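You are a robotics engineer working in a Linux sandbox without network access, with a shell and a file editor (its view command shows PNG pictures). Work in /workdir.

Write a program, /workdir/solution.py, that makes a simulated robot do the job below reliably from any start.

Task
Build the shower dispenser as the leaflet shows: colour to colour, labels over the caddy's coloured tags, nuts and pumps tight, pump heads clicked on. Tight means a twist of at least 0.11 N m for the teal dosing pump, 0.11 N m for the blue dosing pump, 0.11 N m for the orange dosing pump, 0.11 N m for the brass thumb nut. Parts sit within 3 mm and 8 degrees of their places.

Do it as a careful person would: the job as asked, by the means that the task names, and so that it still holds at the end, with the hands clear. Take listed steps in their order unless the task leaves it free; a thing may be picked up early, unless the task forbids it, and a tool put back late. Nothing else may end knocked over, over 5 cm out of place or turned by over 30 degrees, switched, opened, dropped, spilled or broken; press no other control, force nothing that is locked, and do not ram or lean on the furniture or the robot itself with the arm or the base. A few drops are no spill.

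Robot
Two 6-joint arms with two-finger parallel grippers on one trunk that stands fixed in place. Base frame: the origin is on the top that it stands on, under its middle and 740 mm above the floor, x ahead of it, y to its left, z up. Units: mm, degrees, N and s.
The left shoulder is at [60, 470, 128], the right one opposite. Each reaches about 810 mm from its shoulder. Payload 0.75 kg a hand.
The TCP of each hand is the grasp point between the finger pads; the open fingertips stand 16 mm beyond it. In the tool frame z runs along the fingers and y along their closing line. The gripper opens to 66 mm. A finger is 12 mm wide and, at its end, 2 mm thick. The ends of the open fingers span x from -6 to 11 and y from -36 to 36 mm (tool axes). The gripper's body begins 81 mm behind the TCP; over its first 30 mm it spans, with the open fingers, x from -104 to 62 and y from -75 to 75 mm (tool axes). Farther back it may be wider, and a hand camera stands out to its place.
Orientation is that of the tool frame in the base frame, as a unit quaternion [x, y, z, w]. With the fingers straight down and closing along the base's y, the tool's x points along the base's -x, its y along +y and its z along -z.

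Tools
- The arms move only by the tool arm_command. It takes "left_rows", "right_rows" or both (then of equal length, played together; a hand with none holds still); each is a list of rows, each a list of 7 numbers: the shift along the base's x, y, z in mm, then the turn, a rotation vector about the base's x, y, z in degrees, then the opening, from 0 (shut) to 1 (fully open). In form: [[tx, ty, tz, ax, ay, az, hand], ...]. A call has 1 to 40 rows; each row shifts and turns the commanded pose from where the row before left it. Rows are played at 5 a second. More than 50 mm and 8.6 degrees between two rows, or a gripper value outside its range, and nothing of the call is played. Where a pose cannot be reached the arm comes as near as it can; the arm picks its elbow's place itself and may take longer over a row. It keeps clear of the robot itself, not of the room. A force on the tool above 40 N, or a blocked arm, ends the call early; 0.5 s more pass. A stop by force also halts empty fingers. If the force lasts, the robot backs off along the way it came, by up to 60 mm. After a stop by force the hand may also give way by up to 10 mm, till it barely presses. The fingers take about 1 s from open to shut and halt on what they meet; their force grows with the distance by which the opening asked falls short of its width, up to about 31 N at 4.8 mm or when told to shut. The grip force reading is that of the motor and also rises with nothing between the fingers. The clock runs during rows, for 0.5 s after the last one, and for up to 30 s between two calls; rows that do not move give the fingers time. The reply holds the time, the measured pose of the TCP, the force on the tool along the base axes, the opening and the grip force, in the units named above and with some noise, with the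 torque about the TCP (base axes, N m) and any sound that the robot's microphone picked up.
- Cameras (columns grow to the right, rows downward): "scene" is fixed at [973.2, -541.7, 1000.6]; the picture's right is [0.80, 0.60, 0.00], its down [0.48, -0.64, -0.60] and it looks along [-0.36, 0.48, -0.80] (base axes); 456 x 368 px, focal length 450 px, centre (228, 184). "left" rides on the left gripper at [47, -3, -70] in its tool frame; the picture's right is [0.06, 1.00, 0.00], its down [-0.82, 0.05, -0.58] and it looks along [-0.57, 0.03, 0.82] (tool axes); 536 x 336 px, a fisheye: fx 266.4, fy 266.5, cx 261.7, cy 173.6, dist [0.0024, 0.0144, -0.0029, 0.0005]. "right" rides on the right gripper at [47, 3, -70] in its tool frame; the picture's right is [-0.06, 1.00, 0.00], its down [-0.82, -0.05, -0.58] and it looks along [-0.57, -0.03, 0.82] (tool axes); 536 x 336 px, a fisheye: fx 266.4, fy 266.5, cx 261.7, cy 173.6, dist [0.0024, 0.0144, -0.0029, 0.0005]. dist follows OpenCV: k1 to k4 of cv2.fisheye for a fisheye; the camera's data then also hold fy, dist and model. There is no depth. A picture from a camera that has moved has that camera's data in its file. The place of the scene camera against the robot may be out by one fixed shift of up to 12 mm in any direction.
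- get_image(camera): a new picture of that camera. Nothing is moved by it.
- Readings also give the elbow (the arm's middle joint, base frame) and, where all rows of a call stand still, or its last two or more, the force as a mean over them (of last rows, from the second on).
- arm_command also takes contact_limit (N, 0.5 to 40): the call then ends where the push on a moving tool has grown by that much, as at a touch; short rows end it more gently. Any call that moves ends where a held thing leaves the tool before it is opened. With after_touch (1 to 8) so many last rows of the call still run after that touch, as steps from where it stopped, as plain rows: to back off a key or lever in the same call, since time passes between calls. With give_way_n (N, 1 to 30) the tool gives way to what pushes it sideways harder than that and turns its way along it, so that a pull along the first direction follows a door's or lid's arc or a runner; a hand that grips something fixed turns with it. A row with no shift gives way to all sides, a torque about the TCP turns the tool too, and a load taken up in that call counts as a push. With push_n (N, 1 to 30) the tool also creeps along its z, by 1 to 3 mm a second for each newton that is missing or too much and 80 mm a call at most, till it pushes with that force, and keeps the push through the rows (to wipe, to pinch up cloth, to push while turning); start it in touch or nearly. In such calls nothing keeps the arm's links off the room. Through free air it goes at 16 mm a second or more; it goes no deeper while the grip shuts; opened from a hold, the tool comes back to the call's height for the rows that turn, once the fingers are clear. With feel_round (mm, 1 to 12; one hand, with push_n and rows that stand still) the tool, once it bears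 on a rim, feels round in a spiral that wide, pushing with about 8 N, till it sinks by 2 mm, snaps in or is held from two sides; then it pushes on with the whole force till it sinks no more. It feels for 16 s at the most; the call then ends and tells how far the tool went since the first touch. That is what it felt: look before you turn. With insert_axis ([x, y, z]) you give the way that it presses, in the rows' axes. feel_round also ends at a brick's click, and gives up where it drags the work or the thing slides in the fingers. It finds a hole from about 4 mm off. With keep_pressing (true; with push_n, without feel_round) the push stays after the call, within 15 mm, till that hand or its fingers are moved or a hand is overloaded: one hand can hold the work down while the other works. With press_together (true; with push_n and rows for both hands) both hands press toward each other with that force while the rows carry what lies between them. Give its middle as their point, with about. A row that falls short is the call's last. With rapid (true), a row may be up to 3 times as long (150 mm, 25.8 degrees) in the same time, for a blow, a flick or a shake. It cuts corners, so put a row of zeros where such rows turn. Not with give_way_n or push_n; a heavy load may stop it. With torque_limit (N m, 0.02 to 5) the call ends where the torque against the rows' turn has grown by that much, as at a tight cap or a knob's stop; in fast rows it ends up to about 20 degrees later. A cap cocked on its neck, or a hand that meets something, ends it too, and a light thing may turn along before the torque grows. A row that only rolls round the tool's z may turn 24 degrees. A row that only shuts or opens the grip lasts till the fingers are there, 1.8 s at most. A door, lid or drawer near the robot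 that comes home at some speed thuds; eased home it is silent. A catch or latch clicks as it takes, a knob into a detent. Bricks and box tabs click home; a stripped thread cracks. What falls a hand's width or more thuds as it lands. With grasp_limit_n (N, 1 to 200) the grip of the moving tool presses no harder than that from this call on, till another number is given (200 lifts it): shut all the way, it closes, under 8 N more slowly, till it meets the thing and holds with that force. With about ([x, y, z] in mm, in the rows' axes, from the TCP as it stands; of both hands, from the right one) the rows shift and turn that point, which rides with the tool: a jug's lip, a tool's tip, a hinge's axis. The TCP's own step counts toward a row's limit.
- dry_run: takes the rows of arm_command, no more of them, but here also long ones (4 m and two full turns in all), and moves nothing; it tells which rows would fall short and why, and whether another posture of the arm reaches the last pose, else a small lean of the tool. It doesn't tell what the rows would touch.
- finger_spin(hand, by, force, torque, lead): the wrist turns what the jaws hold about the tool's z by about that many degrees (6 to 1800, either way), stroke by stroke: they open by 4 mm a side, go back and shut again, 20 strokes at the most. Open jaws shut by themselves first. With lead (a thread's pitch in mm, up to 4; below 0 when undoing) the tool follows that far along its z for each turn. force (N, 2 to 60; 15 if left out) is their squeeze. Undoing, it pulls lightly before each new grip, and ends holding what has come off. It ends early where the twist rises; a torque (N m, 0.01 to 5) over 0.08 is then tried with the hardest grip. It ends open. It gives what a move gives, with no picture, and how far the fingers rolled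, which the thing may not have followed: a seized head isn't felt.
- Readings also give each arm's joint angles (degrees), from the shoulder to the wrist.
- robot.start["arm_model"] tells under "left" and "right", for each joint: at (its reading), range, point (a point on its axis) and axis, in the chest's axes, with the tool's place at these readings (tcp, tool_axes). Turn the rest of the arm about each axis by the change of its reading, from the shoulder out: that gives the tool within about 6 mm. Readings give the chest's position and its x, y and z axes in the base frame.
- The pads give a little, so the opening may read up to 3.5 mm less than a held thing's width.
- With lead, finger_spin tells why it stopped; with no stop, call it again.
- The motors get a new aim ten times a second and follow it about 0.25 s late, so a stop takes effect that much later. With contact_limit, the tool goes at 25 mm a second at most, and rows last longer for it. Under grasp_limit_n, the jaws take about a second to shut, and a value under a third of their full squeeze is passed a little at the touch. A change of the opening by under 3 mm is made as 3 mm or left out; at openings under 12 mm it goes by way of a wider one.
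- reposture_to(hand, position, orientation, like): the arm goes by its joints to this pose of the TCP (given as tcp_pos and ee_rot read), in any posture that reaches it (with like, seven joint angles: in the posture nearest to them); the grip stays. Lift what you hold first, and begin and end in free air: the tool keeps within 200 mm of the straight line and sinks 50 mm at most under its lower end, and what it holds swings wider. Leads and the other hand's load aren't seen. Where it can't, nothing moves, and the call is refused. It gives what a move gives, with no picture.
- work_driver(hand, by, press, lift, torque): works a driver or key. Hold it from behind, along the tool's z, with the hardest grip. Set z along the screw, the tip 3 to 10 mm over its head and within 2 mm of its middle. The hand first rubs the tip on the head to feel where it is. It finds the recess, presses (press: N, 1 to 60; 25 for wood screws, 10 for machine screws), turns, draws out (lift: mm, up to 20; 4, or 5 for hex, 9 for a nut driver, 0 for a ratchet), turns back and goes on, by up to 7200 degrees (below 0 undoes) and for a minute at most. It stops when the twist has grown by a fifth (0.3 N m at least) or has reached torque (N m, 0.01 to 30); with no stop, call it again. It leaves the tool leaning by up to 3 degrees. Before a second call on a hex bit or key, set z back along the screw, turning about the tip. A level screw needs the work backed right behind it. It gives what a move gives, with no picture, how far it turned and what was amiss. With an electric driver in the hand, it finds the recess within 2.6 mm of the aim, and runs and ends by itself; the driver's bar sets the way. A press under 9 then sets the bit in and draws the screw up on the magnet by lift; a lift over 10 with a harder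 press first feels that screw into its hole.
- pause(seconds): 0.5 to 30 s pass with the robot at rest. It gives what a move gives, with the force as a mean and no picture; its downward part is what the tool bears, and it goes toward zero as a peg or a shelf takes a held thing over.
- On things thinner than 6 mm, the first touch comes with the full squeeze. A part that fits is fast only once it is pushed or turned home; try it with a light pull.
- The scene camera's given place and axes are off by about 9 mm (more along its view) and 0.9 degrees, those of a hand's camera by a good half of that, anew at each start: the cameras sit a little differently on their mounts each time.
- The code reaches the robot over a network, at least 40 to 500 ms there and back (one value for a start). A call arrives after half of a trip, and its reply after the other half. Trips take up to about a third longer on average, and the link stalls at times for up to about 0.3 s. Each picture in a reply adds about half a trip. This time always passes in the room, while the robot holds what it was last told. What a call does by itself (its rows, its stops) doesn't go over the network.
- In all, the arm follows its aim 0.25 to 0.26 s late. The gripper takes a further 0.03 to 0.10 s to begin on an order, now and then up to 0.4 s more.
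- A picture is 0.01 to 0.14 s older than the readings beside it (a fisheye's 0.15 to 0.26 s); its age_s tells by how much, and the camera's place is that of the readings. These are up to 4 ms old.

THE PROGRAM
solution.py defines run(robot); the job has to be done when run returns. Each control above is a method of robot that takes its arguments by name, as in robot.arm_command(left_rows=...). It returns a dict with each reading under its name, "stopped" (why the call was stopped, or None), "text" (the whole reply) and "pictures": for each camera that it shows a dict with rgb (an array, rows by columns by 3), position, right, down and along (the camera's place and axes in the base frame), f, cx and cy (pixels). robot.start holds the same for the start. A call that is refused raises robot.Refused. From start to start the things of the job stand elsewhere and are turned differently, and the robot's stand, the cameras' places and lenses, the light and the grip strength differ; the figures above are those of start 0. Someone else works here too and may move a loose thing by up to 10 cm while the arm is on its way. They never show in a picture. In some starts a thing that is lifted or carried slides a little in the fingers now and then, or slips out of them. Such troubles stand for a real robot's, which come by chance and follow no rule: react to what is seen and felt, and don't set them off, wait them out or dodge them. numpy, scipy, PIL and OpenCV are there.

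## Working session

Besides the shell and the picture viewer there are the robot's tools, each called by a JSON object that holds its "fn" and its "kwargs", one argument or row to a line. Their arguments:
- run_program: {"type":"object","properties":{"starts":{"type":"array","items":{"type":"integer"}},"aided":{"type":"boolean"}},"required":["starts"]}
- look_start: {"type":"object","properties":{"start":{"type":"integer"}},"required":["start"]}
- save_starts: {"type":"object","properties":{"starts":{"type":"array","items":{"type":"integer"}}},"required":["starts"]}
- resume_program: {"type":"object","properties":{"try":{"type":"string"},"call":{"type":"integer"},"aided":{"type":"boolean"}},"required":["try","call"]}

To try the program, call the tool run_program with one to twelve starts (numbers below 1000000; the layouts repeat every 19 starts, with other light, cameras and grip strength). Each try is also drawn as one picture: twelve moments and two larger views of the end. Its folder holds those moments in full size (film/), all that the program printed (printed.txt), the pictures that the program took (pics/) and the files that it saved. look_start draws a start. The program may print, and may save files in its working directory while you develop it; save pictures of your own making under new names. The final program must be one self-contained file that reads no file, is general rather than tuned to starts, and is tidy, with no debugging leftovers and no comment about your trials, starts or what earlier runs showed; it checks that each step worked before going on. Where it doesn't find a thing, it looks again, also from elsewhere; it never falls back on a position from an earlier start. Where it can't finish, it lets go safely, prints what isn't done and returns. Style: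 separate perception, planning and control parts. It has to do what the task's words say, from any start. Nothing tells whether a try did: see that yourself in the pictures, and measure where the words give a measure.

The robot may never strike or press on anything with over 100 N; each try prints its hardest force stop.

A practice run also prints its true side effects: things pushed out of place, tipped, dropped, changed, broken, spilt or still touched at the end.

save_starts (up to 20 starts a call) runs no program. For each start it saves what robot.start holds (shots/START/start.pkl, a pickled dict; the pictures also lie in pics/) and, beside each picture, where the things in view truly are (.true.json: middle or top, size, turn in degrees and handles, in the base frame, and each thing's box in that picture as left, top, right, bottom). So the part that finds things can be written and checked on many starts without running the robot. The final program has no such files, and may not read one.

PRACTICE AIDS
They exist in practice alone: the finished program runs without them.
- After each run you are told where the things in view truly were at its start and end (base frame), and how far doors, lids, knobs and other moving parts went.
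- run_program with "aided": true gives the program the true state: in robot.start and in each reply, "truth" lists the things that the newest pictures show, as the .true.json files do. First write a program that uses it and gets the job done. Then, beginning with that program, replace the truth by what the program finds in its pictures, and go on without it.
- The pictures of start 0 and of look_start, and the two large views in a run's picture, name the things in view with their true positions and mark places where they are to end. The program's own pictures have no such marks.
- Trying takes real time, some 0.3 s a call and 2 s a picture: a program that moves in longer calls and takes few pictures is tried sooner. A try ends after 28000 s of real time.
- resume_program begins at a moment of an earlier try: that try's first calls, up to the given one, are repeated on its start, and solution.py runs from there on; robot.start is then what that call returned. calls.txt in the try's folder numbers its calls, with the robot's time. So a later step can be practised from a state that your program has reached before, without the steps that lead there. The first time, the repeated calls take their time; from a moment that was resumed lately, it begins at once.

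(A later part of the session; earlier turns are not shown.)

```bash
cd /workdir/dev; cat job.py
```

```text
from control import *
# ======================================================================================
# The job: getting about and finding things
# ======================================================================================

CADDY_LOOKS = ((20, 0, 0), (30, 22, 75), (25, -22, -75), (45, 0, -150), (30, 8, 140))
AREA_LOOKS = {"left": (((640, 170), (15, 0, 100)), ((430, 190), (0, 0, 30)), ((400, 430), (5, 0, -130)),
                       ((470, 330), (20, 10, 150)), ((620, 440), (10, 0, 0)), ((580, 300), (5, -10, -60))),
              "right": (((560, -290), (15, 15, 90)), ((470, -300), (5, -20, -60)), ((510, -410), (0, 0, 0)))}
# Where the search for a large thing begins, and how far round that it goes.
FIRST_SEARCH = {CADDY: ([(470, 0)], 160), LEAFLET: ([(190, -80), (190, 80)], 100), PARTS_TRAY: ([(510, 320)], 130),
                BOTTLE_TRAY: ([(510, -320)], 130), BAR: ([(510, -400)], 110)}
WIDE_SEARCH = ([(x, y) for x in (380, 580) for y in range(-500, 501, 200)], 120)
PARKED = np.array([0.0, -24.0, 98.0, 0.0, 88.0, 0.0])
SAFE_HEIGHT, UNKNOWN_HEIGHT = 330.0, 135.0


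def sits_at(part, local, seat):
    """Whether a part is on its seat, with that pose in the caddy's frame. A head is righted as it is pressed home."""
    return length(local[:3, 3] - seat) < 5 and angle_between(local[:3, 2], Z) < (12 if part.kind is HEAD else 6)


class Scout:
    """Takes the hands' cameras to where they are needed."""

    def __init__(self, robot):
        self.robot, self.world = robot, World()
        self.arms = [Arm(robot, side) for side in SIDES]
        self.eyes = Eyes(robot, self.world, self.arms)
        self.views, self.sweeps = [], 0

    def park(self, *arms, table=0.0):
        for arm in arms:
            if np.abs(arm.q - PARKED).max() > 5:
                arm.follow(route(arm, Room(self.world.placed(arm.load), table), PARKED))
                self.carried(arm)

    def carried(self, arm):
        arm.strain = np.zeros(6)
        if arm.load:
            arm.load.T = arm.tool() @ arm.grip

    def travel(self, arm, goal, table=0.0):
        """Takes an arm to these joint angles, once the other one is out of the way."""
        if goal is None:
            raise Setback(f"the {arm.side} arm cannot reach that far")
        self.park(*[other for other in self.arms if other is not arm], table=table)
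        arm.follow(route(arm, Room(self.world.placed(arm.load), table), goal))
        self.carried(arm)
        miss = step_between(arm.tool(), arm.model.tool(goal))
        if length(miss[:3]) > 20 or length(miss[3:]) > 5:
            raise Setback(f"the {arm.side} arm did not arrive")

    def look(self, arm, target, distance, posture):
        """A picture, if it can be had, from high enough to clear whatever has not been seen yet."""
        goal = viewpoint(arm, Room(self.world.placed(), UNKNOWN_HEIGHT), np.asarray(target, float), distance, *posture)
        if goal is None or arm.load:
            return []
        arm.opening = FULL_OPENING
        self.travel(arm, goal, UNKNOWN_HEIGHT)
        return [self.eyes.take(arm)]

    def look_from(self, subject, target, direction, distance=200, arms=None):
        stand = vantage([arm for arm in arms or self.arms if not arm.load], self.world, subject, target, direction, distance)
        if stand is None:
            return []
        if stand[0].tool()[2, 3] > SAFE_HEIGHT - 50:
            stand[0].opening = FULL_OPENING
        self.travel(*stand)
        return [self.eyes.take(stand[0])]

    def rise_and_park(self):
        """Takes both hands aside, high over everything, before anything has been seen."""
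        for arm in self.arms:
            raised = arm.q.copy()
            while fk(arm.side, raised)[2, 3] < SAFE_HEIGHT:
                raised[1] -= 1
            arm.follow([raised, PARKED])

    def search(self, things, views, wide=False):
        """Finds things in pictures: the large ones by their outlines, the others by their colours."""
        for thing in (thing for thing in things if thing.kind in FIRST_SEARCH and thing.kind is not BAR):
            self.eyes.find([thing], views, *(WIDE_SEARCH if wide else FIRST_SEARCH[thing.kind]))
        self.eyes.find([thing for thing in things if thing.kind is BOTTLE], views)
        if self.world.bar in things:
            self.eyes.find([self.world.bar], views, *(WIDE_SEARCH if wide else FIRST_SEARCH[BAR]))
        self.eyes.find([thing for thing in things if thing.kind in (PUMP, HEAD, NUT)], views)

    def survey(self):
        """Looks over the whole table, calibrates arms and cameras on what it sees, and finds everything."""
        world, eyes = self.world, self.eyes
        self.rise_and_park()
        views = [eyes.take()]
        self.search([world.caddy], views)
        if world.caddy.T is None:
            self.search([world.caddy], views + self.look_everywhere(), wide=True)
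        if world.caddy.T is None:
            raise Setback("the caddy cannot be found")
        for arm in self.arms:
            for posture in CADDY_LOOKS:
                views += self.look(arm, world.caddy.heart(), 240, posture)
            for place, posture in AREA_LOOKS[arm.side]:
                views += self.look(arm, (*place, 20), 300, posture)
        eyes.learn_fingers(views)
        if not eyes.learn_arms(views):
            raise Setback("the caddy does not show well enough to calibrate the arms on it")
        rest = [world.leaflet] + world.trays + world.parts
        self.search(rest, views)
        note("surveyed", [(t.name, round(t.proof, 2)) for t in [world.caddy] + rest if t.proof < 0.4])  #D
        if any(thing.T is None for thing in rest):
            views += self.look_everywhere()
            self.search([thing for thing in rest if thing.T is None], views, wide=True)
        eyes.learn_from_parts(views)
        self.views = views

    def look_round(self, point):
        """Pictures of the table round a point, by the fixed camera and the nearest free hand."""
        self.park(*self.arms)
        arm = min(self.arms, key=lambda arm: length(point - SHOULDER[arm.side]) + 1000 * bool(arm.load))
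        views = [self.eyes.take()]
        for posture in ((5, 0, 0), (25, 20, 80), (15, -20, -80)):
            views += self.look(arm, (point[0], point[1], 20), 300, posture)
        return views

    def look_everywhere(self):
        """Pictures of the whole table, each time from other sides."""
        self.park(*self.arms)
        self.sweeps += 1
        return [view for arm in self.arms for place, (outward, sideways, roll) in AREA_LOOKS[arm.side] + (((450, 0), (20, 0, 0)),)
                for view in self.look(arm, (*place, 20), 300, (outward, sideways, wrap(roll + 110 * self.sweeps, 300)))]

    def relocate(self, part):
        """Looks for a part that is not where it was: first round that place, then all over the table."""
        last = None if part.T is None else part.heart()
        part.T, part.seat, part.label_read, views = None, None, False, []
        for wide in (False, True)[last is None:]:
            views += self.look_everywhere() if wide else self.look_round(last)
            self.eyes.check_caddy(views)
            if part.kind is BAR and not wide:
                self.eyes.find([part], views, [last], 120)
            else:
                self.search([part], views, wide)
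            note("relocate", part.name, wide, part.proof, part.T is not None and part.heart(), part.T is not None and part.T[:3, 2], tru(self, part))  #D
            if part.proof > (0.25 if wide else 0.36):
                self.views = views
                return
        part.T = None
        raise Setback(f"the {part.name} cannot be found")

    def follow_caddy(self, views):
        """Finds the caddy in these pictures or, failing that, in new ones."""
        if not self.eyes.check_caddy(views, (8, 30)):
            note("caddy lost", self.eyes.proof)  #D
            self.find_caddy()

    def find_caddy(self):
        if not self.eyes.check_caddy(self.look_round(self.world.caddy.heart()), (8, 50, 120)):
            raise Setback("the caddy cannot be found")

    def read_label(self, bottle):
        if bottle.T is None:
            self.relocate(bottle)
        for k in range(6):
            doubtful = self.eyes.read_label(bottle, self.views)
            if not doubtful:
                bottle.label_read = True
                return
            T = doubtful[k % len(doubtful)]
            self.views += self.look_from(bottle, apply(T, LABEL), unit(0.7 * Z - T[:3, 1]))
        raise Setback(f"the label of the {bottle.name} cannot be made out", bottle)

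    def read_tags(self):
        caddy, views = self.world.caddy, []
        for turn in (35, -35, 215, 145, 0, 180):
            front = np.sign(caddy.T[0, 1]) * rz(turn) @ caddy.T[:3, 1]
            tag = apply(caddy.T, TAG * (1, -np.sign(front @ caddy.T[:3, 1]), 1))
            views += self.look_from(caddy, tag, unit(front + 0.8 * Z), 220)
            self.follow_caddy(views[-1:] or [self.eyes.take()])
            self.eyes.read_tags(views)
            if self.world.socket:
                note("tags", self.world.socket, len(views))  #D
                return
        raise Setback("the caddy's tags cannot be made out")

    def look_from_front(self, part, target, turn, arms=None):
        return self.look_from(part, target, unit(0.9 * Z - rz(turn) @ self.world.caddy.T[:3, 1]), 190, arms)

    def measure(self, part, seat, views):
        """The pose in the caddy's frame that these views show for a part near a seat; None if it is not there."""
        self.eyes.anchor(views)
        part.T = self.world.caddy.T @ pose(p=seat)
        T = self.eyes.measure(part, views)
        note("measured", part.name, T is not None and untwist(inv(self.world.caddy.T) @ T), self.eyes.proof)  #D
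        return None if T is None else inv(self.world.caddy.T) @ T

    def inspect(self, part, arm):
        """Makes sure that a part sits at its seat, as seen from where the arm is or, in doubt, from the sides."""
        world, seat, views = self.world, part.seat, []
        for turn in (None, 40, -40):
            new = [self.eyes.take(arm)] if turn is None else self.look_from_front(part, part.heart(), turn)
            views, part.seat = views + new, None
            caddy_shows = bool(new) and self.eyes.check_caddy(new, (8,) if turn is None else (8, 30))
            world.seat(part, seat)
            there = (caddy_shows or turn is None) and self.eyes.check_fitted(part, new)
            local = inv(world.caddy.T) @ part.T
            note("inspect", part.name, len(views), there, local[:3, 3], azimuth(local[:, 0]), self.eyes.proof, tru(self, part))  #D
            if there and sits_at(part, local, seat):
                break
        else:
            part.seat = None
            local = self.measure(part, seat, views)
        if part.fast or local is not None and sits_at(part, local, seat):
            part.swivel = 0.0 if local is None else azimuth(local[:, 0])
            world.seat(part, seat)
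        elif local is None:
            raise Setback(f"the {part.name} is not on the caddy", part)
        else:
            part.T = world.caddy.T @ local
            raise Setback(f"the {part.name} sits askew")

    def check_label(self, bottle):
        """Sees from the front that a bottle in the caddy does not show a plain face there."""
        views = self.look_from_front(bottle, apply(bottle.T, LABEL), 0)
        if views and self.eyes.check_caddy(views):
            evidence = self.eyes.label_evidence(bottle, bottle.T, views)
            note("label", evidence)  #D
            if evidence < -1:
                bottle.seat, bottle.label_read, self.views = None, False, views
                raise Setback(f"the label of the {bottle.name} is not over its tag")

    def check_bar(self, bar):
        """Sees from the front that neither end of the bar has stayed on top of its stud."""
        seat, views = bar.seat, [view for turn in (20, -20) for view in self.look_from_front(bar, bar.heart() - 30 * Z, turn)]
        bar.seat = None
        local = self.measure(bar, seat, views) if views and self.eyes.check_caddy(views) else None
        if local is not None and max(apply(local, x * X)[2] for x in STUDS) > BAR_SEAT + 9:
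            bar.T = self.world.caddy.T @ local
            raise Setback(f"the {bar.name} is not down")
        self.world.seat(bar, seat)


# ======================================================================================
# The job: handling things
# ======================================================================================

# How a part lay in the fingers when it was gripped, whether it stood upright then, and the fingers' width.
Taken = collections.namedtuple("Taken", "grip level width")
# An opening that a part has to pass on its way down. Heights count from where the part is let go: that of the mouth
# and, for each stage of going in, the one to aim for and the one that shows that the part has got there. The tips are
# the part's leading points; stir and swing help it in where it catches.
Gate = collections.namedtuple("Gate", "mouth stages tips stir swing")
# How a part goes on: its heights on the caddy when let go and when home, the rise from which it is let down, and the gates.
Mount = collections.namedtuple("Mount", "loose home rise gates")
MOUNTS = {
    BOTTLE: Mount(SOCKET_FLOOR, SOCKET_FLOOR, 40, [Gate(19.3, ((10, 15.5), (-4, 4)), [0 * Z], 4.5, 2)]),
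    BAR: Mount(BAR_SEAT, BAR_SEAT, 40, [Gate(20, ((9, 15.5), (-1, 9.5)), [x * X for x in SOCKETS[::2]], 4, 1.5)]),
    NUT: Mount(BAR_TOP + 6, BAR_TOP, 28, [Gate(6, ((-2.5, 3.0),), [0 * Z], 4.5, 0)]),
    PUMP: Mount(123, 117, 110, [Gate(93.2, ((58, 78),), [-TUBE_LENGTH * Z], 0, 0), Gate(7, ((-1.5, 3.5),), [0 * Z], 3.2, 0)]),
    HEAD: Mount(153, 147, 26, [Gate(2.4, (), [0 * Z], 2.5, 0)])}
PITCH = {NUT: 1.0, PUMP: 3.0}
# How far the hand may brush past other things to take a part; the next one counts only if there is no way at all.
LEEWAYS = (0, 1.5, 3, 4.5, 6, 8)
TIGHT, MOST_SWIVEL = 0.13, 5.0


class Fitter(Scout):
    """Takes things, and puts them on the caddy."""

    def close_on(self, part, hold, least):
        """Comes to a part, looks at it once more, and grips it. Returns its pose in the tool's frame."""
        arm, G = hold.arm, hold.grasp.G
        self.park(*[other for other in self.arms if other is not arm])
        arm.opening = hold.opening
        planned = part.T @ G
        self.travel(arm, arm.model.joints_for(backed(planned, STAND_OFF)))
        before = part.T  #D
        there = self.eyes.check(part, [self.eyes.take(arm)], least, 2.0 if part.kind is PUMP else 6.0)
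        note("seen", part.name, arm.side, there, step_between(before, part.T), self.eyes.proof)  #D
        if not there:
            raise Setback(f"the {part.name} is not where it was", part)
        T = part.T @ G
        if length(step_between(planned, T)[3:]) > 90:
            raise Setback(f"the {part.name} lies the other way round")
< truncated lines 284-482 >
...(target, arm.tool() @ arm.grip), tru(self, arm.load))  #D
            if (arm.tool() @ arm.grip)[2, 3] < target[2, 3] + passed:
                arm.push(12, 7, arm.grip[:3, 3])
                note("wedged", tru(self, arm.load))  #D
                return True
        return False

    def enter(self, arm, local, gate, sighted):
        """Takes the load down through a gate. Where it catches, it is lifted and aimed anew, a little to one side."""
        part, span = arm.load, max(50, arm.load.shape.radius)
        for attempt in range(4):
            if not sighted:
                self.sight_caddy(arm, local, gate, attempt)
            target, point = self.world.caddy.T @ local, apply(arm.grip, np.mean(gate.tips, 0))
            aside = 1.2 * rz(120 * attempt + 60 * part.setbacks) @ X * (attempt > 1)
            high, middle, low = (shifted(target, aside + (gate.mouth + up) * Z) @ inv(arm.grip) for up in (19, 12, 6))
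            arm.line(*([] if arm.model.joints_for(high) is None else [high]), middle, pace=8)
            arm.settle(middle, point, 1.5, span)
            if gate.stir:
                self.lower(arm, target, gate.mouth + 6)
                arm.settle(low, point, span=span, rounds=0)
                note("settled", arm.tries, step_between(low @ arm.grip, arm.tool() @ arm.grip), tru(self, arm.load))  #D
            if part.kind is HEAD:
                through = self.wedge(arm, target, gate, 2 + attempt)
            else:
                through = all(self.sinks(arm, target, gate, *stage) for stage in gate.stages)
            if through:
                return
            arm.relax()
            self.lower(arm, target, gate.mouth + 18)
            if sighted:
                self.eyes.check_caddy([self.watch_load(arm)])
        part.needs_regrasp = part.kind is not BAR
        raise Setback(f"the {part.name} does not go on")

    def put_on(self, part, x):
        """Puts a part on the caddy, that far along it, and sees that it sits there."""
        mount = MOUNTS[part.kind]
        if part.kind is BOTTLE and not part.label_read:
            self.read_label(part)
        arm, local = self.bring(part, (x, 0, mount.loose), mount.rise)
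        arm.heard = ""
        for gate in mount.gates:
            self.enter(arm, local, gate, gate is not mount.gates[0])
        self.release(arm)
        part.fast = part.kind is HEAD and "snap" in arm.heard
        self.world.seat(part, (x, 0, mount.home if part.fast else mount.loose))
        self.inspect(part, arm)

    def find_again(self, part, arm):
        """Finds a fitted part exactly, in the picture of the hand that is about to work on it."""
        views = [self.eyes.take(arm)]
        anchored = part.kind is HEAD and self.eyes.check_caddy(views, (8, 30))
        if not (self.eyes.check_fitted(part, views) or anchored):
            self.withdraw(arm)
            self.inspect(part, arm)
            raise Setback(f"the {part.name} does not show under the hand")

    def stroke(self, part, arm, angle, pace):
        """Takes a screw between the fingers from straight above and turns it; returns whether it resisted."""
        arm.roll(-SIGN[arm.side] * arm.q[5] - np.sign(angle) * max(abs(angle) / 2, 60))
        before = part.T  #D
        self.find_again(part, arm)
        T = screwing_pose(part.T[:3, 3] + 21.5 * Z, azimuth(-arm.tool()[:3, 0])) @ pose(p=-X)
        dbg = ("z", part.T[2, 3], step_between(before, part.T)[:2], self.eyes.proof)  #D
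        if length(step_between(arm.tool(), T)[:3]) > 5:
            arm.line(T, pace=8)
        arm.settle(T, tolerance=1.0)
        arm.set_fingers(0)
        if abs(arm.width - part.kind.grips[0].width + 1.5) > 3.5:
            raise Setback(f"the fingers missed the {part.name}")
        start = arm.q[5]
        resisted = "torque" in (arm.roll(angle, pace, torque_limit=TIGHT if angle > 0 else 1.0) or "")
        gone, mount = SIGN[arm.side] * (arm.q[5] - start), MOUNTS[part.kind]
        note("stroke", *dbg, arm.tries, gone, resisted, arm.twist, arm.width, arm.heard)  #D
        part.turned += gone
        sunk = part.seat[2] - max(mount.loose - PITCH[part.kind] * max(part.turned, 0) / 360, mount.home)
        part.T, part.seat = shifted(part.T, -sunk * Z), part.seat - sunk * Z
        return resisted

    def tighten(self, part):
        """Screws a part down, stroke by stroke, till it resists twice running with its whole thread run in."""
        mount, point, wide = MOUNTS[part.kind], part.T[:3, 3] + 21 * Z, part.kind.grips[0].width + 12
        thread = 360 * (mount.loose - mount.home) / PITCH[part.kind]
        arm = min(self.arms, key=lambda arm: screwing_cost(arm, point))
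        T = screwing_pose(point, azimuth(point - SHOULDER[arm.side]))
        high = max(up for up in range(25, 56, 5) if up == 25 or reach_cost(arm, shifted(T, up * Z)) < 12)
        arm.opening, arm.heard = wide, ""
        self.travel(arm, arm.model.joints_for(shifted(T, high * Z)))
        self.eyes.check_caddy([self.eyes.take(arm)], (8, 30))
        stops, most = 0, part.turned + thread + 1100
        while stops < 2:
            if part.turned > most:
                raise Setback(f"the {part.name} does not get tight")
            stops = stops + 1 if self.stroke(part, arm, *((40, 5) if stops else (300, 12))) else 0
            if stops == 2 and part.turned > thread - 270:
                arm.roll(5, 2.5)
                note("last", part.turned, arm.twist)  #D
            arm.set_fingers(wide)
        part.fast = part.turned > thread - 270
        if not part.fast:
            self.stroke(part, arm, -min(part.turned + 90, 300), 8)
            arm.set_fingers(wide)
        arm.roll(-SIGN[arm.side] * arm.q[5])
        self.withdraw(arm)
        self.inspect(part, arm)
        if not part.fast:
            raise Setback(f"the {part.name} binds before it is down")

    def press_home(self, head):
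        """Presses a head down with the fingertips till it snaps. It takes on their lean, so they stand straight."""
        def stance(arm, lean, up):
            top = apply(head.T, (18 + up) * Z)
            return pose(rz(azimuth(top - SHOULDER[arm.side])) @ ry(180 - lean), top) @ pose(p=-FINGERTIP)

        def best(arms, up, weight):
            return min(((weight * lean + reach_cost(arm, stance(arm, lean, up)), arm, lean)
                        for arm in arms for lean in (0, 1, 2, 3, 4, 6, 9, 13)), key=lambda option: option[0])[1:]

        arm, lean = best(self.arms, 6, 12)
        arm.opening = 30
        self.travel(arm, arm.model.joints_for(stance(arm, best([arm], 25, 3)[1], 25)))
        self.find_again(head, arm)
        arm.opening, arm.heard = 6, ""
        arm.line(stance(arm, lean, 5), pace=5)
        arm.settle(stance(arm, lean, 5), FINGERTIP, tolerance=1.0)
        note("press", arm.side, lean, arm.width)  #D
        arm.shift(-11 * Z, pace=4)
        arm.push(36, 14, FINGERTIP)
        arm.relax()
        arm.line(stance(arm, best([arm], 25, 3)[1], 25), pace=8)
        arm.set_fingers(30)
        head.fast = "snap" in arm.heard
        head.seat[2] = MOUNTS[HEAD].home if head.fast else head.seat[2]
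        self.inspect(head, arm)
        if not head.fast:
            raise Setback(f"the {head.name} does not click on")

    def aim_nozzle(self, head):
        """Swivels a head on its stem, so that its nozzle points to the front."""
        world, front = self.world, self.world.caddy.T @ pose(p=head.seat)
        head.T = front @ pose(rz(head.swivel))
        _, plan = plan_transfer(world, head, holds(self.arms, world, head, 0), [front], 0)
        if plan is None:
            raise Setback(f"there is no way to take hold of the {head.name}")
        arm = plan[0].arm
        self.close_on(head, plan[0], 0.18)
        arm.line(turned(arm.tool(), step_between(head.T, front)[5], apply(inv(arm.tool()), head.heart())), pace=3)
        arm.relax()
        arm.set_fingers(plan[0].opening)
        self.withdraw(arm)
        self.inspect(head, arm)
        if abs(head.swivel) > MOST_SWIVEL:
            raise Setback(f"the nozzle of the {head.name} does not point to the front")


# ======================================================================================
# The job: the steps in their order
# ======================================================================================


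class Job(Fitter):
    TRIES = 5

    def place_caddy(self):
        """Slides the caddy to where the hands can reach straight down to all its screws."""
        world = self.world
        places = caddy_places(self.arms, world)
        if not places:
            raise Setback("there is no place at which the caddy can be worked on")
        _, place, blocking = places[0]
        hemmed = [part for part in hemmed_in(self.arms, world, place) if part not in blocking]
        note("caddy to", place[:2, 3], azimuth(place[:, 0]), [t.name for t in blocking], [t.name for t in hemmed], working_cost(self.arms, place))  #D
        for part in blocking + hemmed:
            if not self.clear_away(part, place) and part in blocking:
                raise Setback(f"the {part.name} cannot be moved out of the caddy's way")
        self.drag_caddy(place)
        if working_cost(self.arms, world.caddy.T) > working_cost(self.arms, place) + 20:
            raise Setback("the caddy did not come to its place")

    def clear_away(self, part, place):
        """Sets a part down where it is well clear of the caddy on its way to that place; tells whether it could."""
        world, mount = self.world, MOUNTS[part.kind]
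        keep_out = world.built_at(place) + [(world.caddy.shape, stepped(world.caddy.T, step_between(world.caddy.T, place) / 2))]
        targets = alike(place @ pose(p=(self.station(part), 0, mount.loose)), part.kind.period)
        _, staging = plan_staging(self.arms, world, part, self.choices(part), targets, mount.rise, keep_out)
        note("clear", part.name, _, staging and (staging[0].arm.side, staging[0].grasp.width, staging[1][:2, 3]))  #D
        if staging:
            self.set_aside(part, *staging)
        return bool(staging)

    def station(self, part):
        """How far along the caddy a part belongs."""
        if part.kind is NUT:
            return STUDS[self.world.nuts.index(part)]
        return self.world.socket.get(part.paint, 0.0)

    def fit(self, part):
        """Puts a part on and makes it fast, as far as that is still to do."""
        if part.kind is BOTTLE and working_cost(self.arms, self.world.caddy.T) > 100:
            self.empty_hands()
            self.place_caddy()
        if part.T is None:
            self.relocate(part)
        if part.seat is None:
            self.put_on(part, self.station(part))
        if part.kind is BOTTLE:
            self.check_label(part)
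        elif part.kind is BAR:
            self.check_bar(part)
        elif not part.fast:
            (self.press_home if part.kind is HEAD else self.tighten)(part)
        if part.kind is HEAD and abs(part.swivel) > MOST_SWIVEL:
            self.aim_nozzle(part)
        part.done = True

    def free_hands(self):
        """Brings the hands clear after a setback. Returns the part that has slipped out of one, if any."""
        world, dropped = self.world, None
        for arm in self.arms:
            arm.relax()
            if arm.load:
                arm.set_fingers(0)
            if arm.load is world.caddy or arm.load and arm.width < 1:
                dropped = arm.load
                self.release(arm)
            elif arm.load:
                arm.load.T = arm.tool() @ arm.grip
                if self.lift_needed(arm.load):
                    arm.shift(self.lift_needed(arm.load) * Z, pace=8)
            elif Room(world.placed()).hand_gap(arm.tool(), arm.width) < 20:
                arm.set_fingers(arm.opening or arm.width + 9)
                self.withdraw(arm)
        return dropped

    def recover(self, lost):
        """Finds out, after a setback, where the caddy and a part that was lost are now."""
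        missing = self.free_hands() or lost
        if missing in self.world.parts and missing.seat is None:
            self.relocate(missing)
        elif self.world.caddy.T is not None:
            self.find_caddy()

    def attempt(self, action, *arguments):
        """Does something, and returns the setback that it meets, if any."""
        try:
            action(*arguments)
        except (Setback, self.robot.Refused) as trouble:
            print(f"Setback: {trouble}.")
            note("SETBACK", trouble)  #D
            return trouble if isinstance(trouble, Setback) else Setback(str(trouble))
        return None

    def work_on(self, thing, action):
        """Does a step for a thing, with hands that hold nothing else."""
        self.empty_hands(thing)
        action(thing)

    def empty_hands(self, keep=None):
        for arm in self.arms:
            if arm.load not in (None, keep):
                self.put_down(arm)

    def persist(self, action, things):
        """Does the same step for some things. One that meets a setback is tried again after the others."""
        waiting, failure = collections.deque(things), None
        for thing in things:
            thing.setbacks = 0
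        while waiting:
            thing = waiting.popleft()
            trouble = self.attempt(self.work_on, thing, action)
            if trouble is None:
                checkpoint(self, thing.name)  #D
                continue
            for troubled in {thing, trouble.lost or thing}:
                troubled.setbacks += 1
            thing.needs_regrasp |= thing.setbacks == 2 and thing.kind is not BAR
            self.attempt(self.recover, trouble.lost)
            if thing.setbacks >= self.TRIES:
                failure = trouble
            elif self.holder(thing) or thing.seat is not None:
                waiting.appendleft(thing)
            else:
                waiting.append(thing)
        if failure:
            raise failure

    def build(self):
        world = self.world
        if world.caddy.T is None:  #R
            self.persist(lambda _: self.survey(), [world.caddy])
        if not world.socket:  #R
            self.persist(self.read_label, world.bottles)
            self.persist(lambda _: self.place_caddy(), [world.caddy])
            self.persist(lambda _: self.read_tags(), [world.caddy])
        for parts in (world.bottles, [world.bar], world.nuts, world.pumps, world.heads):
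            self.persist(self.fit, [part for part in parts if not part.done])

    def finish(self):
        """Empties the hands and takes them aside, and prints what is not done."""
        self.attempt(self.free_hands)
        for arm in self.arms:
            if arm.load:
                self.attempt(self.put_down, arm)
            self.attempt(self.park, arm)
        left = [part.name for part in self.world.parts if not part.done]
        print(f"Not done: {', '.join(left)}." if left else "The dispenser is built.")
```

```bash
cd /workdir/dev; sed -n 283,484p job.py
```

```text
            raise Setback(f"the {part.name} lies the other way round")
        if max(reach_cost(arm, backed(T, back)) for back in (0, 30)) == NEVER:
            T = pose(planned[:3, :3], T[:3, 3])
        arm.line(backed(T, 30))
        arm.strain = np.zeros(6)
        arm.line(T, touch=25)
        miss = length(T[:3, 3] - arm.tool()[:3, 3])
        note("arrived", step_between(T, arm.tool()))  #D
        if miss > 7:
            raise Setback(f"something is in the way of the fingers at the {part.name}", part)
        if miss > 3:
            arm.line(T, pace=8)
        across_it = T[:3, 1] * (T[:3, 1] @ (T[:3, 3] - arm.tool()[:3, 3]))
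        arm.settle(pose(T[:3, :3], arm.tool()[:3, 3] + across_it), tolerance=1.0, rounds=0)
        # The closing fingers centre and align the part between them, and leave the rest of their miss as it is.
        grip = twist(untwist(inv(arm.tool()) @ part.T @ G) * (1, 0, 1, 0, 1, 0)) @ inv(G)
        arm.set_fingers(0)
        note("gripped", step_between(T, arm.tool()), arm.width, hold.grasp.width)  #D
        if not max(hold.grasp.width - (3.4 if part.kind is NUT else 5), 1) < arm.width < hold.grasp.width + 3:
            arm.set_fingers(hold.opening)
            raise Setback(f"the fingers missed the {part.name}", part)
        return grip

    def grasp(self, part, hold, least):
        arm, grip = hold.arm, self.close_on(part, hold, least)
        arm.load, arm.grip, arm.taken = part, grip, Taken(grip, upright(part.T) and part.kind is not BAR, arm.width)
        part.seat, part.turned = None, 0.0
        part.needs_regrasp = part.kind in (NUT, HEAD) and upright(part.T) and angle_between(hold.grasp.G[:3, 2], -Z) > 42

    def pick(self, part, hold):
        self.grasp(part, hold, 0.18 if part.setbacks else 0.35 if part.proof > 0.5 else 0.25)
        T = hold.arm.tool()
        hold.arm.line(*[shifted(T, shift) for shift in hold.way_out])
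        self.watch_load(hold.arm)

    def watch_load(self, arm, trust=1.0):
        """Sees how the load lies in the fingers now, and returns the picture."""
        part, view = arm.load, self.eyes.take(arm)
        if arm.width < 1:
            raise Setback(f"the {part.name} has slipped out of the fingers")
        before = arm.grip  #D
        seen = self.eyes.check_load(arm, view, trust)
        part.needs_regrasp |= not seen and abs(arm.width - arm.taken.width) > 2
        change = np.r_[apply(arm.grip, arm.load.kind.heart) - apply(before, arm.load.kind.heart), untwist(arm.grip @ inv(before))[3:]]  #D
        if not seen or np.abs(change).max() > 2: note("load", seen, change, self.eyes.proof, arm.width)  #D
        return view

    def release(self, arm):
        """Opens the fingers as far as there is room, and draws them back."""
        part, width = arm.load, arm.width + 1.5
        arm.relax()
        part.T, arm.load = arm.tool() @ arm.grip, None
        arm.set_fingers(access(arm, Room(self.world.placed(part)), arm.tool(), width)[1] or width + 9)
        self.withdraw(arm)

    def withdraw(self, arm):
        """Draws the hand back along its fingers, as far as the arm can."""
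        for back in (STAND_OFF, 40, 25, 12):
            if arm.model.joints_for(backed(arm.tool(), back)) is not None:
                arm.line(backed(arm.tool(), back))
                break
        arm.strain = np.zeros(6)

    def drag_caddy(self, place):
        world, caddy = self.world, self.world.caddy
        _, plan = plan_transfer(world, caddy, holds(self.arms, world, caddy, 0), [place], 0)
        if plan is None:
            raise Setback("there is no way to take hold of the caddy")
        arm = plan[0].arm
        self.grasp(caddy, plan[0], 0.3)
        for gain in (1.0, 0.45, 0.5, 0.6, 0.7):
            step = step_between(arm.tool() @ arm.grip, place) * (1, 1, 0, 0, 0, 1)
            note("drag", step)  #D
            if length(step) < 5:
                break
            arm.line(stepped(arm.tool() @ arm.grip, gain * step) @ inv(arm.grip), pace=8)
        self.release(arm)
        world.put_caddy(levelled(caddy.T))
        self.follow_caddy([self.eyes.take(arm)])
        note("caddy at", step_between(place, caddy.T), self.eyes.proof)  #D

    def put_down(self, arm):
        """Sets what a hand holds down on a free part of the table: so that it rests or, failing that, as it hangs."""
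        part = arm.load
        lowest = max(apply(arm.grip, part.shape.points)[:, 2].max(), FINGERTIP[2] + 2)
        hanging = Rest(ry(180) @ arm.grip[:3, :3], lowest + 1 - apply(arm.grip, part.kind.heart)[2], 360, 1)
        for rest in part.kind.rests + [hanging]:
            places = free_places(self.world, part, rest, [])
            plan = places and plan_transfer(self.world, part, self.choices(part), places, SET_DOWN_RISE)[1]
            if plan:
                return self.set_aside(part, *plan)
        raise Setback(f"there is no place to set the {part.name} down")

    def holder(self, part):
        return next((arm for arm in self.arms if arm.load is part), None)

    def lift_needed(self, part):
        """How far a part has to go straight up to come free of the caddy; None if it is not down on it."""
        mount, local = MOUNTS[part.kind], inv(self.world.caddy.T) @ part.T
        lift = mount.loose + mount.rise - local[2, 3]
        on_it = abs(local[0, 3]) < 130 and abs(local[1, 3]) < 15 and local[2, 2] > 0.9 and 10 < lift < mount.rise + 12
        return lift if on_it else None

    def choices(self, part):
        """The ways to take a part or, if it is held, the one in which it is."""
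        arm = self.holder(part)
        if arm:
            return [(0, Hold(arm, Grasp(inv(arm.grip), arm.width + 1.5), 0, []))]
        found = (holds(self.arms, self.world, part, self.lift_needed(part), leeway=leeway) for leeway in LEEWAYS)
        return next(filter(None, found), [])

    def set_aside(self, part, hold, place):
        arm = hold.arm
        if arm.load is None:
            self.pick(part, hold)
        self.travel(arm, arm.model.joints_for(shifted(place, SET_DOWN_RISE * Z) @ inv(arm.grip)))
        self.watch_load(arm)
        arm.line(shifted(place, -Z) @ inv(arm.grip), touch=15)
        note("set down", step_between(place, arm.tool() @ arm.grip))  #D
        self.release(arm)
        part.T = place
        if not self.eyes.check(part, [self.eyes.take(arm)]):
            raise Setback(f"the {part.name} did not stay where it was put", part)
        note("lies", step_between(place, part.T), self.eyes.proof)  #D

    def bring(self, part, seat, rise):
        """Takes a part to that height over its seat, by way of the table if it needs another grasp. Returns the
        arm, and the part's place in the caddy's frame."""
        world = self.world
        for _ in range(6):
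            arm, choices, targets = self.holder(part), self.choices(part), alike(world.caddy.T @ pose(p=seat), part.kind.period)
            cost, plan = plan_transfer(world, part, choices, targets, rise)
            cost += 1000 if arm and part.needs_regrasp else 0
            staged, staging = NEVER, None
            if cost > (70 if arm else 35):
                staged, staging = plan_staging(self.arms, world, part, choices, targets, rise, [])
            note("plan", part.name, len(choices), cost, staged, plan and (plan[0].arm.side, plan[0].grasp.width, plan[0].grasp.G[:3, 2]), staging and (staging[0].arm.side, staging[0].grasp.width, staging[1][:2, 3]))  #D
            if staged + 12 < cost:
                self.set_aside(part, *staging)
            elif arm and cost > 1000:
                self.put_down(arm)
            elif plan is None:
                break
            elif arm:
                self.travel(arm, arm.model.joints_for(shifted(plan[1], rise * Z) @ inv(arm.grip)))
                return arm, inv(world.caddy.T) @ plan[1]
            else:
                self.pick(part, plan[0])
        raise Setback(f"there is no way to take the {part.name} to its place", None if self.holder(part) else part)

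    def sight_caddy(self, arm, local, gate, attempt):
        """Goes to where the hand's camera sees the gate past the load, and finds the caddy from there."""
        world, view = self.world, self.watch_load(arm)
        over = shifted(world.caddy.T @ local, (gate.mouth + 16) * Z) @ inv(arm.grip)
        choices = collections.deque(lookouts(arm, world, view, over, apply(local, gate.tips) + gate.mouth * Z))
        choices.rotate(-attempt)
        views = []
        for stands in choices:
            for stand in stands:
                arm.line(stand)
                views.append(self.watch_load(arm))
            before = world.caddy.T  #D
            seen = self.eyes.check_caddy(views)
            note("lookout", stand[:3, 3] - over[:3, 3], seen, step_between(before, world.caddy.T), self.eyes.proof)  #D
            if seen:
                return
        if not arm.load.setbacks:
            raise Setback("the caddy does not show past the hand")

    def lower(self, arm, target, height):
        """Takes the load straight down, or up, to that height over its place."""
        arm.shift((target[2, 3] + height - (arm.tool() @ arm.grip)[2, 3]) * Z, pace=6)

    def is_below(self, arm, target, tips, height):
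        """Whether these points of the load have come down to that height over their places."""
        self.watch_load(arm, 1.35)
        off = apply(arm.load.T, tips) - apply(target, tips)
        note("below?", off[:, 2], height, off[:, :2], arm.force[2], tru(self, arm.load))  #D
        return off[:, 2].max() < height and np.abs(off[:, :2]).max() < max(9, 0.7 * arm.load.kind.bulk)

    def stir(self, arm, target, gate, depth):
        arm.relax()
        arm.stir(target @ inv(arm.grip), apply(arm.grip, np.mean(gate.tips, 0)), depth, gate.stir, gate.swing)

    def sinks(self, arm, target, gate, aim, passed):
        """Takes the load down by one stage, stirring it if it catches. Tells whether it has got there."""
        self.lower(arm, target, aim)
        if self.is_below(arm, target, gate.tips, passed):
            return True
        if gate.stir:
            self.stir(arm, target, gate, np.clip(arm.load.T[2, 3] - target[2, 3] - aim, 4, 11))
        return gate.stir and self.is_below(arm, target, gate.tips, passed)

    def wedge(self, arm, target, gate, passed):
        """Stirs a head on its stem and, once it is down to that height, pushes it no harder than the fingers can hold
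        it. Tells whether it got there."""
        self.lower(arm, target, -1)
        for wider in (0, 1):
            self.stir(arm, target, gate._replace(stir=gate.stir + wider), 5)
            note("stirred", step_between(target, arm.tool() @ arm.grip), tru(self, arm.load))  #D
            if (arm.tool() @ arm.grip)[2, 3] < target[2, 3] + passed:
                arm.push(12, 7, arm.grip[:3, 3])
```

```bash
cd /workdir/dev; cat control.py
```

```text
from grasp import *
# ======================================================================================
# Control
# ======================================================================================


class Arm:
    """Moves one arm to true poses. A joint comes to rest short of its aim by its friction, and sags under weight,
    so the aim is led by that much; slack is where in its band of friction each joint stands now, and strain how far
    the aim has run on beyond that."""

    FRICTION = np.array([0.3, 0.7, 0.45, 0.08, 0.06, 0.24])
    SAG = np.array([0.0, 0.18, 0.15, 0.7, 0.9, 0.0])
    GIVE = np.array([0.36, 0.36, 0.3, 1.4, 1.8, 0.0])
    LEAST_STEP = np.array([0.25, 0.25, 0.4, 0.0, 0.0, 0.0])

    def __init__(self, robot, side):
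        self.robot, self.side, self.heard = robot, side, ""
        self.model = ArmModel(side, inv(self.read(robot.start)) @ View(robot.start["pictures"][side]).given)
        self.slack, self.strain, self.opening = np.zeros(6), np.zeros(6), FULL_OPENING
        self.load = self.grip = self.taken = None

    def read(self, reply):
        side = self.side
        T = pose(Rotation.from_quat(reply[f"{side}_ee_rot"]).as_matrix(), reply[f"{side}_tcp_pos"])
        self.q = joints_near(side, T, np.delete(reply[f"{side}_joint angles"], 2))
        self.width, self.force = reply[f"{side}_gripper_width"], np.array(reply[f"{side}_force"])
        self.twist = -T[:3, 2] @ reply[f"{side}_wrist_torque"]
        self.heard += "".join(line for line in reply["text"].splitlines() if line.startswith("heard"))
        return T

    def tool(self):
        return self.model.tool(self.q)

    def aim(self, q, slack):
        return fk(self.side, q - self.SAG * weight_torques(self.side, q) + slack)

    def play(self, steps, most_turn=8.5, **options):
        """Plays steps of the commanded pose, and returns why they were stopped, if so."""
        rows = []
        for step in steps:
            pieces = math.ceil(max(length(step[:3]) / 49, length(step[3:]) / most_turn, 1))
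            rows += [[*(step / pieces).tolist(), self.opening / FULL_OPENING]] * pieces
        for first in range(0, len(rows), 40):
            reply = self.robot.arm_command(**{f"{self.side}_rows": rows[first:first + 40]}, **options)
            self.read(reply)
            if reply["stopped"]:
                self.slack, self.strain = np.zeros(6), np.zeros(6)
                return reply["stopped"]
        return None

    def paced(self, way, pace):
        """Joint angles, row by row, along a way; no row is longer than pace, and the ends are eased."""
        dense = [self.q]
        for q in way:
            dense += list(np.linspace(dense[-1], q, 2 + int(np.abs(q - dense[-1]).max() / 3))[1:])
        steps = [step_between(fk(self.side, a), fk(self.side, b)) for a, b in zip(dense, dense[1:])]
        effort = np.cumsum([0] + [max(length(s[:3]) / pace, length(s[3:]) / min(pace, 7.5), 1e-6) for s in steps])
        marks = np.cumsum([1.0] if effort[-1] < 0.4 else [0.6] + [1.0] * int(effort[-1]) + [0.5, 0.2])
        return np.array([np.interp(marks / marks[-1] * effort[-1], effort, joint) for joint in np.array(dense).T]).T

    def follow(self, way, pace=40.0, touch=None):
        """Goes through joint waypoints. With touch (N), it stops at such a push and tells whether it did."""
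        aims, slack, last, run = [self.aim(self.q, self.slack)], self.slack, self.q, np.zeros(6)
        for k, q in enumerate(self.paced(way, pace)):
            move = q - last
            run = np.where(move * run < 0, 0, run) + move
            slack = np.where(np.abs(run) > 0.05 + 0.3 * self.LEAST_STEP, np.sign(run) * self.FRICTION, slack)
            aims += [self.aim(last, (self.slack + 3 * slack) / 4)] * (k == 0) + [self.aim(q, slack)]
            last = q
        steps = [step_between(a, b) for a, b in zip(aims, aims[1:])] + [np.zeros(6)]
        stopped = self.play(steps, **({"contact_limit": touch} if touch else {}))
        if not stopped:
            self.note_lag(slack + last - self.q, run)
        elif not touch or "left the tool" in stopped:
            raise Setback(f"the {self.side} arm was stopped ({stopped})")
        return bool(stopped)

    def note_lag(self, lag, run):
        """Splits what the joints lag behind their aim, after running so far one way, into slack and strain."""
        self.slack = np.clip(lag, np.where(run > 0.6, self.FRICTION - 0.1, -self.FRICTION),
                             np.where(run < -0.6, 0.1 - self.FRICTION, self.FRICTION))
        self.strain = self.strain + lag - self.slack

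    def relax(self):
        """Takes the aim back to where the tool is, after it has pressed or pulled on something."""
        step = step_between(self.aim(self.q + self.strain, self.slack), self.aim(self.q, self.slack))
        self.strain = np.zeros(6)
        if length(step) > 1.5:
            self.play([step / 4] * 4 + [np.zeros(6)])

    def line(self, *poses, pace=15.0, touch=None):
        """Moves the tool along straight lines through true poses."""
        way, last = [], self.tool()
        for T in poses:
            step = step_between(last, T)
            count = 1 + int(max(length(step[:3]) / 12, length(step[3:]) / 4))
            way += [self.model.joints_for(stepped(last, step * (k + 1) / count)) for k in range(count)]
            last = T
        if any(q is None for q in way):
            raise Setback(f"the {self.side} arm cannot reach along that line")
        return self.follow(way, pace, touch)

    def shift(self, step, **options):
        return self.line(shifted(self.tool(), step), **options)

    def settle(self, T, point=(0, 0, 0), tolerance=0.7, span=50.0, rounds=3):
        """Brings a point of the tool, and what lies within span of it, over the place that it has in the pose T: for
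        some rounds with all joints and then, as the large ones cannot take very small steps, with the wrist alone. It
        lets be when something holds the wrist back."""
        goal, before = self.model.joints_for(T), self.strain
        for k in range(rounds + 6):
            now = self.tool()
            miss, turn = apply(T, point) - apply(now, point), step_between(now, T)[3:]
            coarse = k < rounds and goal is not None and (abs(miss[2]) > 3 or length(turn[:2]) > 1.2 or length(miss[:2]) > 3.5)
            if not coarse and max(length(miss[:2]), span * math.radians(abs(turn[2]))) < tolerance * (1 + 0.08 * k):
                break
            q = np.where(np.abs(goal - self.q) > self.LEAST_STEP, goal, self.q) if coarse else self.q.copy()
            then = self.model.tool(q)
            left = np.r_[(apply(T, point) - apply(then, point))[:2], step_between(then, T)[5]]
            q += (1.0 if coarse else 0.75) * self.wrist_steps(q, point) @ left
            self.follow([q], 8.0)
            if np.abs(self.strain - before)[3:5].max() > 0.8:
                note("held back", self.strain - before)  #D
                self.relax()
                break
        self.strain = np.zeros(6)
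        self.tries = k  #D

    def wrist_steps(self, q, point):
        """The steps of the joints, of which only the wrist's move, for a level shift of a point and a turn about the upright."""
        J = jacobian(self.side, q, point)[[0, 1, 5]] * (0, 0, 0, 1, 1, 1)
        return np.linalg.solve(J.T @ J + 0.03 * np.eye(6), J.T)

    def play_aims(self, aims):
        stopped = self.play([step_between(a, b) for a, b in zip(aims, aims[1:])] + [np.zeros(6)])
        if stopped:
            raise Setback(f"the {self.side} arm was stopped ({stopped})")

    def per_newton(self, point):
        """How far each joint gives, and has to be aimed on, where a point of the tool bears down with one newton."""
        return -self.GIVE * np.degrees(jacobian(self.side, self.q, point)[2]) / 1000

    def stir(self, T, point, depth, radius, swing):
        """Leans lightly on a point of the tool that has caught, so that it sinks by depth once it is free. Meanwhile the
        wrist takes it on a growing spiral round its place in the pose T, and swings it to and fro."""
        wrist, press = self.wrist_steps(self.q, point), self.per_newton(point)
        press *= -depth / (jacobian(self.side, self.q, point)[2] @ press)
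        centre = np.r_[(apply(T, point) - apply(self.tool(), point))[:2], step_between(self.tool(), T)[5]].clip(-5, 5)
        slack = np.where(np.abs(press) > 0.3 * self.LEAST_STEP + 0.05, np.sign(press) * self.FRICTION, self.slack)
        aims = [self.aim(self.q, self.slack)]
        for k in range(1, 40):
            share = np.interp(k, (0, 3, 33, 39), (0, 0.1, min(1, 6 / depth), 1))
            size = np.interp(k, (2, 8, 32, 37), (0, 0.4, 1, 0))
            sway = size * np.array([radius * math.cos(0.85 * k), radius * math.sin(0.85 * k), swing * math.sin(1.35 * k)])
            goal = self.q + share * press + wrist @ (min(k / 3, 1) * centre + sway)
            aims.append(self.aim(goal, slack))
        self.play_aims(aims)
        self.note_lag(slack + goal - self.q, np.zeros(6))

    def push(self, most, farthest, point):
        """Leans straight down on a point of the tool, harder and harder, till a snap is heard, or the force (N) or the
        depth is reached."""
        q, per_newton, start, force = self.q + self.strain, self.per_newton(point), self.tool(), 0.0
        while force < most and "snap" not in self.heard and self.force[2] < 32 and start[2, 3] - self.tool()[2, 3] < farthest:
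            self.play_aims([self.aim(q + (force + more) * per_newton, self.slack) for more in (0, 1.5, 3)])
            force += 3
        self.strain = q + force * per_newton - self.q
        note("pushed", force, self.force, self.heard, step_between(start, self.tool()))  #D

    def set_fingers(self, opening):
        self.opening = float(np.clip(opening, 0, FULL_OPENING))
        self.play([np.zeros(6)] * 2)

    def roll(self, angle, pace=20.0, **options):
        """Turns the tool about its own axis, clockwise as seen from behind."""
        axis = self.aim(self.q, self.slack)[:3, 2]
        return self.play([np.r_[0, 0, 0, angle * axis], np.zeros(6)], pace, **options)
```

```bash
cd /workdir/dev; sed -n 120,170p ../runs/033_start385/log.txt | cut -c1-220
```

```text
#419 gripped [-1.0 0.6 -3.1 0.4 0.1 -0.0] 29.80 32.40
#421 load True [-2.5 0.1 -3.5 0.7 4.0 1.5] (0.70 0.15) 29.80
#421 plan teal pump 1 7.20 inf (left 31.30 [-0.8 0.0 -0.6]) None
#425 lookout [-10.4 -17.1 0.1] True [0.3 -0.1 0.9 0.1 -0.1 -0.3] 0.41
#429 below? [57.8] 78 [-0.4 1.6] 1.50 || true [-65.   -0.3 182.8] yaw -29 tilt 1 caddy [359.0, 26.0] 88.0
#433 settled 1 [-0.3 0.2 -2.6 -0.0 0.5 0.2] || true [-67.1   0.7 132.8] yaw -29 tilt 3 caddy [359.0, 26.0] 88.0
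#436 below? [0.7] 3.50 [-1.4 0.1] 6.50 || true [-66.1   0.7 122.8] yaw -30 tilt 0 caddy [359.0, 26.0] 88.0
#441 inspect teal pump 1 True [-66.6 0.7 123.5] 0.00 0.49 || true [-66.1   0.7 122.8] yaw -30 tilt 0 caddy [359.0, 26.0] 88.0
#452 stroke z 122.46 [-0.8 -0.5] 0.59 3 299.93 False 0.07 30.00 
#458 stroke z 120.19 [-0.8 0.1] 0.54 1 299.15 False 0.10 30.20 
#465 stroke z 118.92 [-6.8 -0.6] 0.53 1 169.95 True -0.26 30.60 
#473 stroke z 117.48 [0.0 0.6] 0.61 3 4.66 True -0.21 30.20 
#474 last 773.69 0.44
#479 inspect teal pump 1 True [-66.0 0.6 116.5] -0.00 0.63 || true [-66.2  -0.8 116.8] yaw -31 tilt 0 caddy [353.0, 25.0] 85.0
#479 CHECKPOINT teal pump t 1123.20 cpu 74
#479 plan blue pump 50 inf 69.06 None (left 4.30 [304.5 457.8])
#482 seen blue pump left True [0.3 -0.1 1.0 -1.0 2.3 0.0] 0.38
#484 arrived [-0.7 -0.1 0.0 0.2 0.0 -0.2]
#485 gripped [-1.5 0.4 -0.9 0.2 0.3 -0.1] 2.90 4.30
#487 load True [0.0 -0.2 -1.1 0.4 4.4 0.3] (0.62 0.56) 2.90
#490 set down [-0.2 0.3 0.4 -0.0 -0.3 -0.1]
#494 lies [-1.3 -0.6 0.7 1.3 -1.0 -0.1] 0.26
#494 plan blue pump 189 17.66 inf (left 32.40 [-0.8 0.0 -0.6]) None
#496 seen blue pump left True [-1.0 -2.7 1.1 -0.2 -0.2 -0.0] 0.39
#498 arrived [1.1 -0.8 0.5 -0.4 0.2 -0.4]
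#502 gripped [0.6 -0.2 -1.5 -0.7 -0.4 0.3] 29.80 32.40
#504 load True [-1.9 -0.4 2.5 0.7 2.7 -0.2] (0.60 0.35) 29.80
#504 plan blue pump 1 8.89 inf (left 31.30 [-0.7 0.0 -0.7]) None
#506 load True [-1.1 0.5 3.4 -1.6 4.2 0.0] (0.61 0.56) 29.80
#508 lookout [-11.3 -16.5 0.0] True [1.0 0.2 -0.2 -0.0 0.1 -0.0] 0.50
#513 below? [56.8] 78 [-0.4 0.0] 2.10 || true [  1.2  -1.9 182.8] yaw -30 tilt 1 caddy [353.0, 25.0] 85.0
#522 settled 5 [-0.7 0.3 -3.4 -0.3 -0.0 -0.2] || true [  1.2  -1.9 135.8] yaw -30 tilt 1 caddy [353.0, 25.0] 85.0
#525 below? [6.0] 3.50 [0.3 -2.8] 11.80 || true [ -2.8  -2.3 131.8] yaw -30 tilt 1 caddy [353.0, 25.0] 85.0
#528 load True [0.9 -0.2 -2.2 -0.1 -0.7 0.9] (0.69 0.67) 29.80
#529 below? [7.4] 3.50 [1.0 -0.7] 7.90 || true [ -0.8  -2.1 131.8] yaw -30 tilt 0 caddy [353.0, 25.0] 85.0
#538 settled 3 [-0.6 0.2 -3.1 -0.1 -0.1 -0.1] || true [  1.1  -0.9 132.8] yaw -29 tilt 0 caddy [353.0, 25.0] 85.0
#541 below? [-0.0] 3.50 [-1.0 -0.4] 4.50 || true [  0.   -0.  122.8] yaw -29 tilt 0 caddy [353.0, 25.0] 85.0
#546 inspect blue pump 1 True [-0.3 1.6 122.9] 0.00 0.53 || true [  0.   -0.  122.8] yaw -29 tilt 0 caddy [353.0, 25.0] 85.0
#555 stroke z 123.77 [0.1 0.4] 0.61 2 300.03 False 0.10 30.20 
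#561 stroke z 120.93 [0.3 -0.1] 0.58 0 299.35 False 0.09 30.80 
#570 stroke z 118.72 [0.3 -0.3] 0.62 3 126.62 True -0.26 30.60 
#577 stroke z 117.58 [0.5 -0.1] 0.66 2 5.59 True -0.16 30.60 
#578 last 731.59 0.70
#583 inspect blue pump 1 True [0.3 1.1 118.6] -0.00 0.53 || true [  0.   -0.  116.8] yaw -30 tilt 0 caddy [353.0, 25.0] 85.0
#583 CHECKPOINT blue pump t 1341.40 cpu 86
#583 plan orange pump 55 53.19 43.15 (left 9 [-0.9 -0.2 -0.3]) (left 18.60 [559.0 90.0])
#585 seen orange pump left True [-0.4 -0.4 1.0 -0.4 0.2 0.1] 0.00
#587 arrived [2.8 0.6 3.1 -0.1 -0.5 0.5]
#590 gripped [0.7 0.8 -1.3 -0.3 -0.4 0.1] 8.70 9
#592 load True [-7.3 -1.9 12.2 -0.4 3.0 3.7] (0.32 0.08 0.47) 8.90
#592 plan orange pump 1 0.21 inf (left 10.40 [-0.9 -0.2 -0.4]) None
```

```bash
cd /workdir/dev; cat v2.py v1.py | head -20; python v2.py 033_start385 1 1 585 592 600 606 610 626
```

```text
from v1 import *
show(sys.argv[1],list(map(int,sys.argv[4:])),sc=float(sys.argv[2]),cols=2,over=sys.argv[3]=='1')
from devlib import *
import sys
def show(d,ns,sc=1,cols=3,over=True):
    C,at=session(d); ims=[]
    for n in ns:
        j,v=at(n); a=v.arm; it=[]
        if a is not None and a.load is not None and over: it=[(a.load.shape,v.camera@inv(a.model.mount())@a.grip)]
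        if over: it+=[(t.shape,t.T) for t in j.world.things(a and a.load) if t is j.world.caddy or t.kind in PART_KINDS]
        im=overlay(v.unblanked(),it,None,sc); ImageDraw.Draw(im).text((3,3),str(n),fill='yellow'); ims.append(im)
    tile(ims,cols)
if __name__=='__main__': show(sys.argv[1],list(map(int,sys.argv[2:])),cols=2)
```

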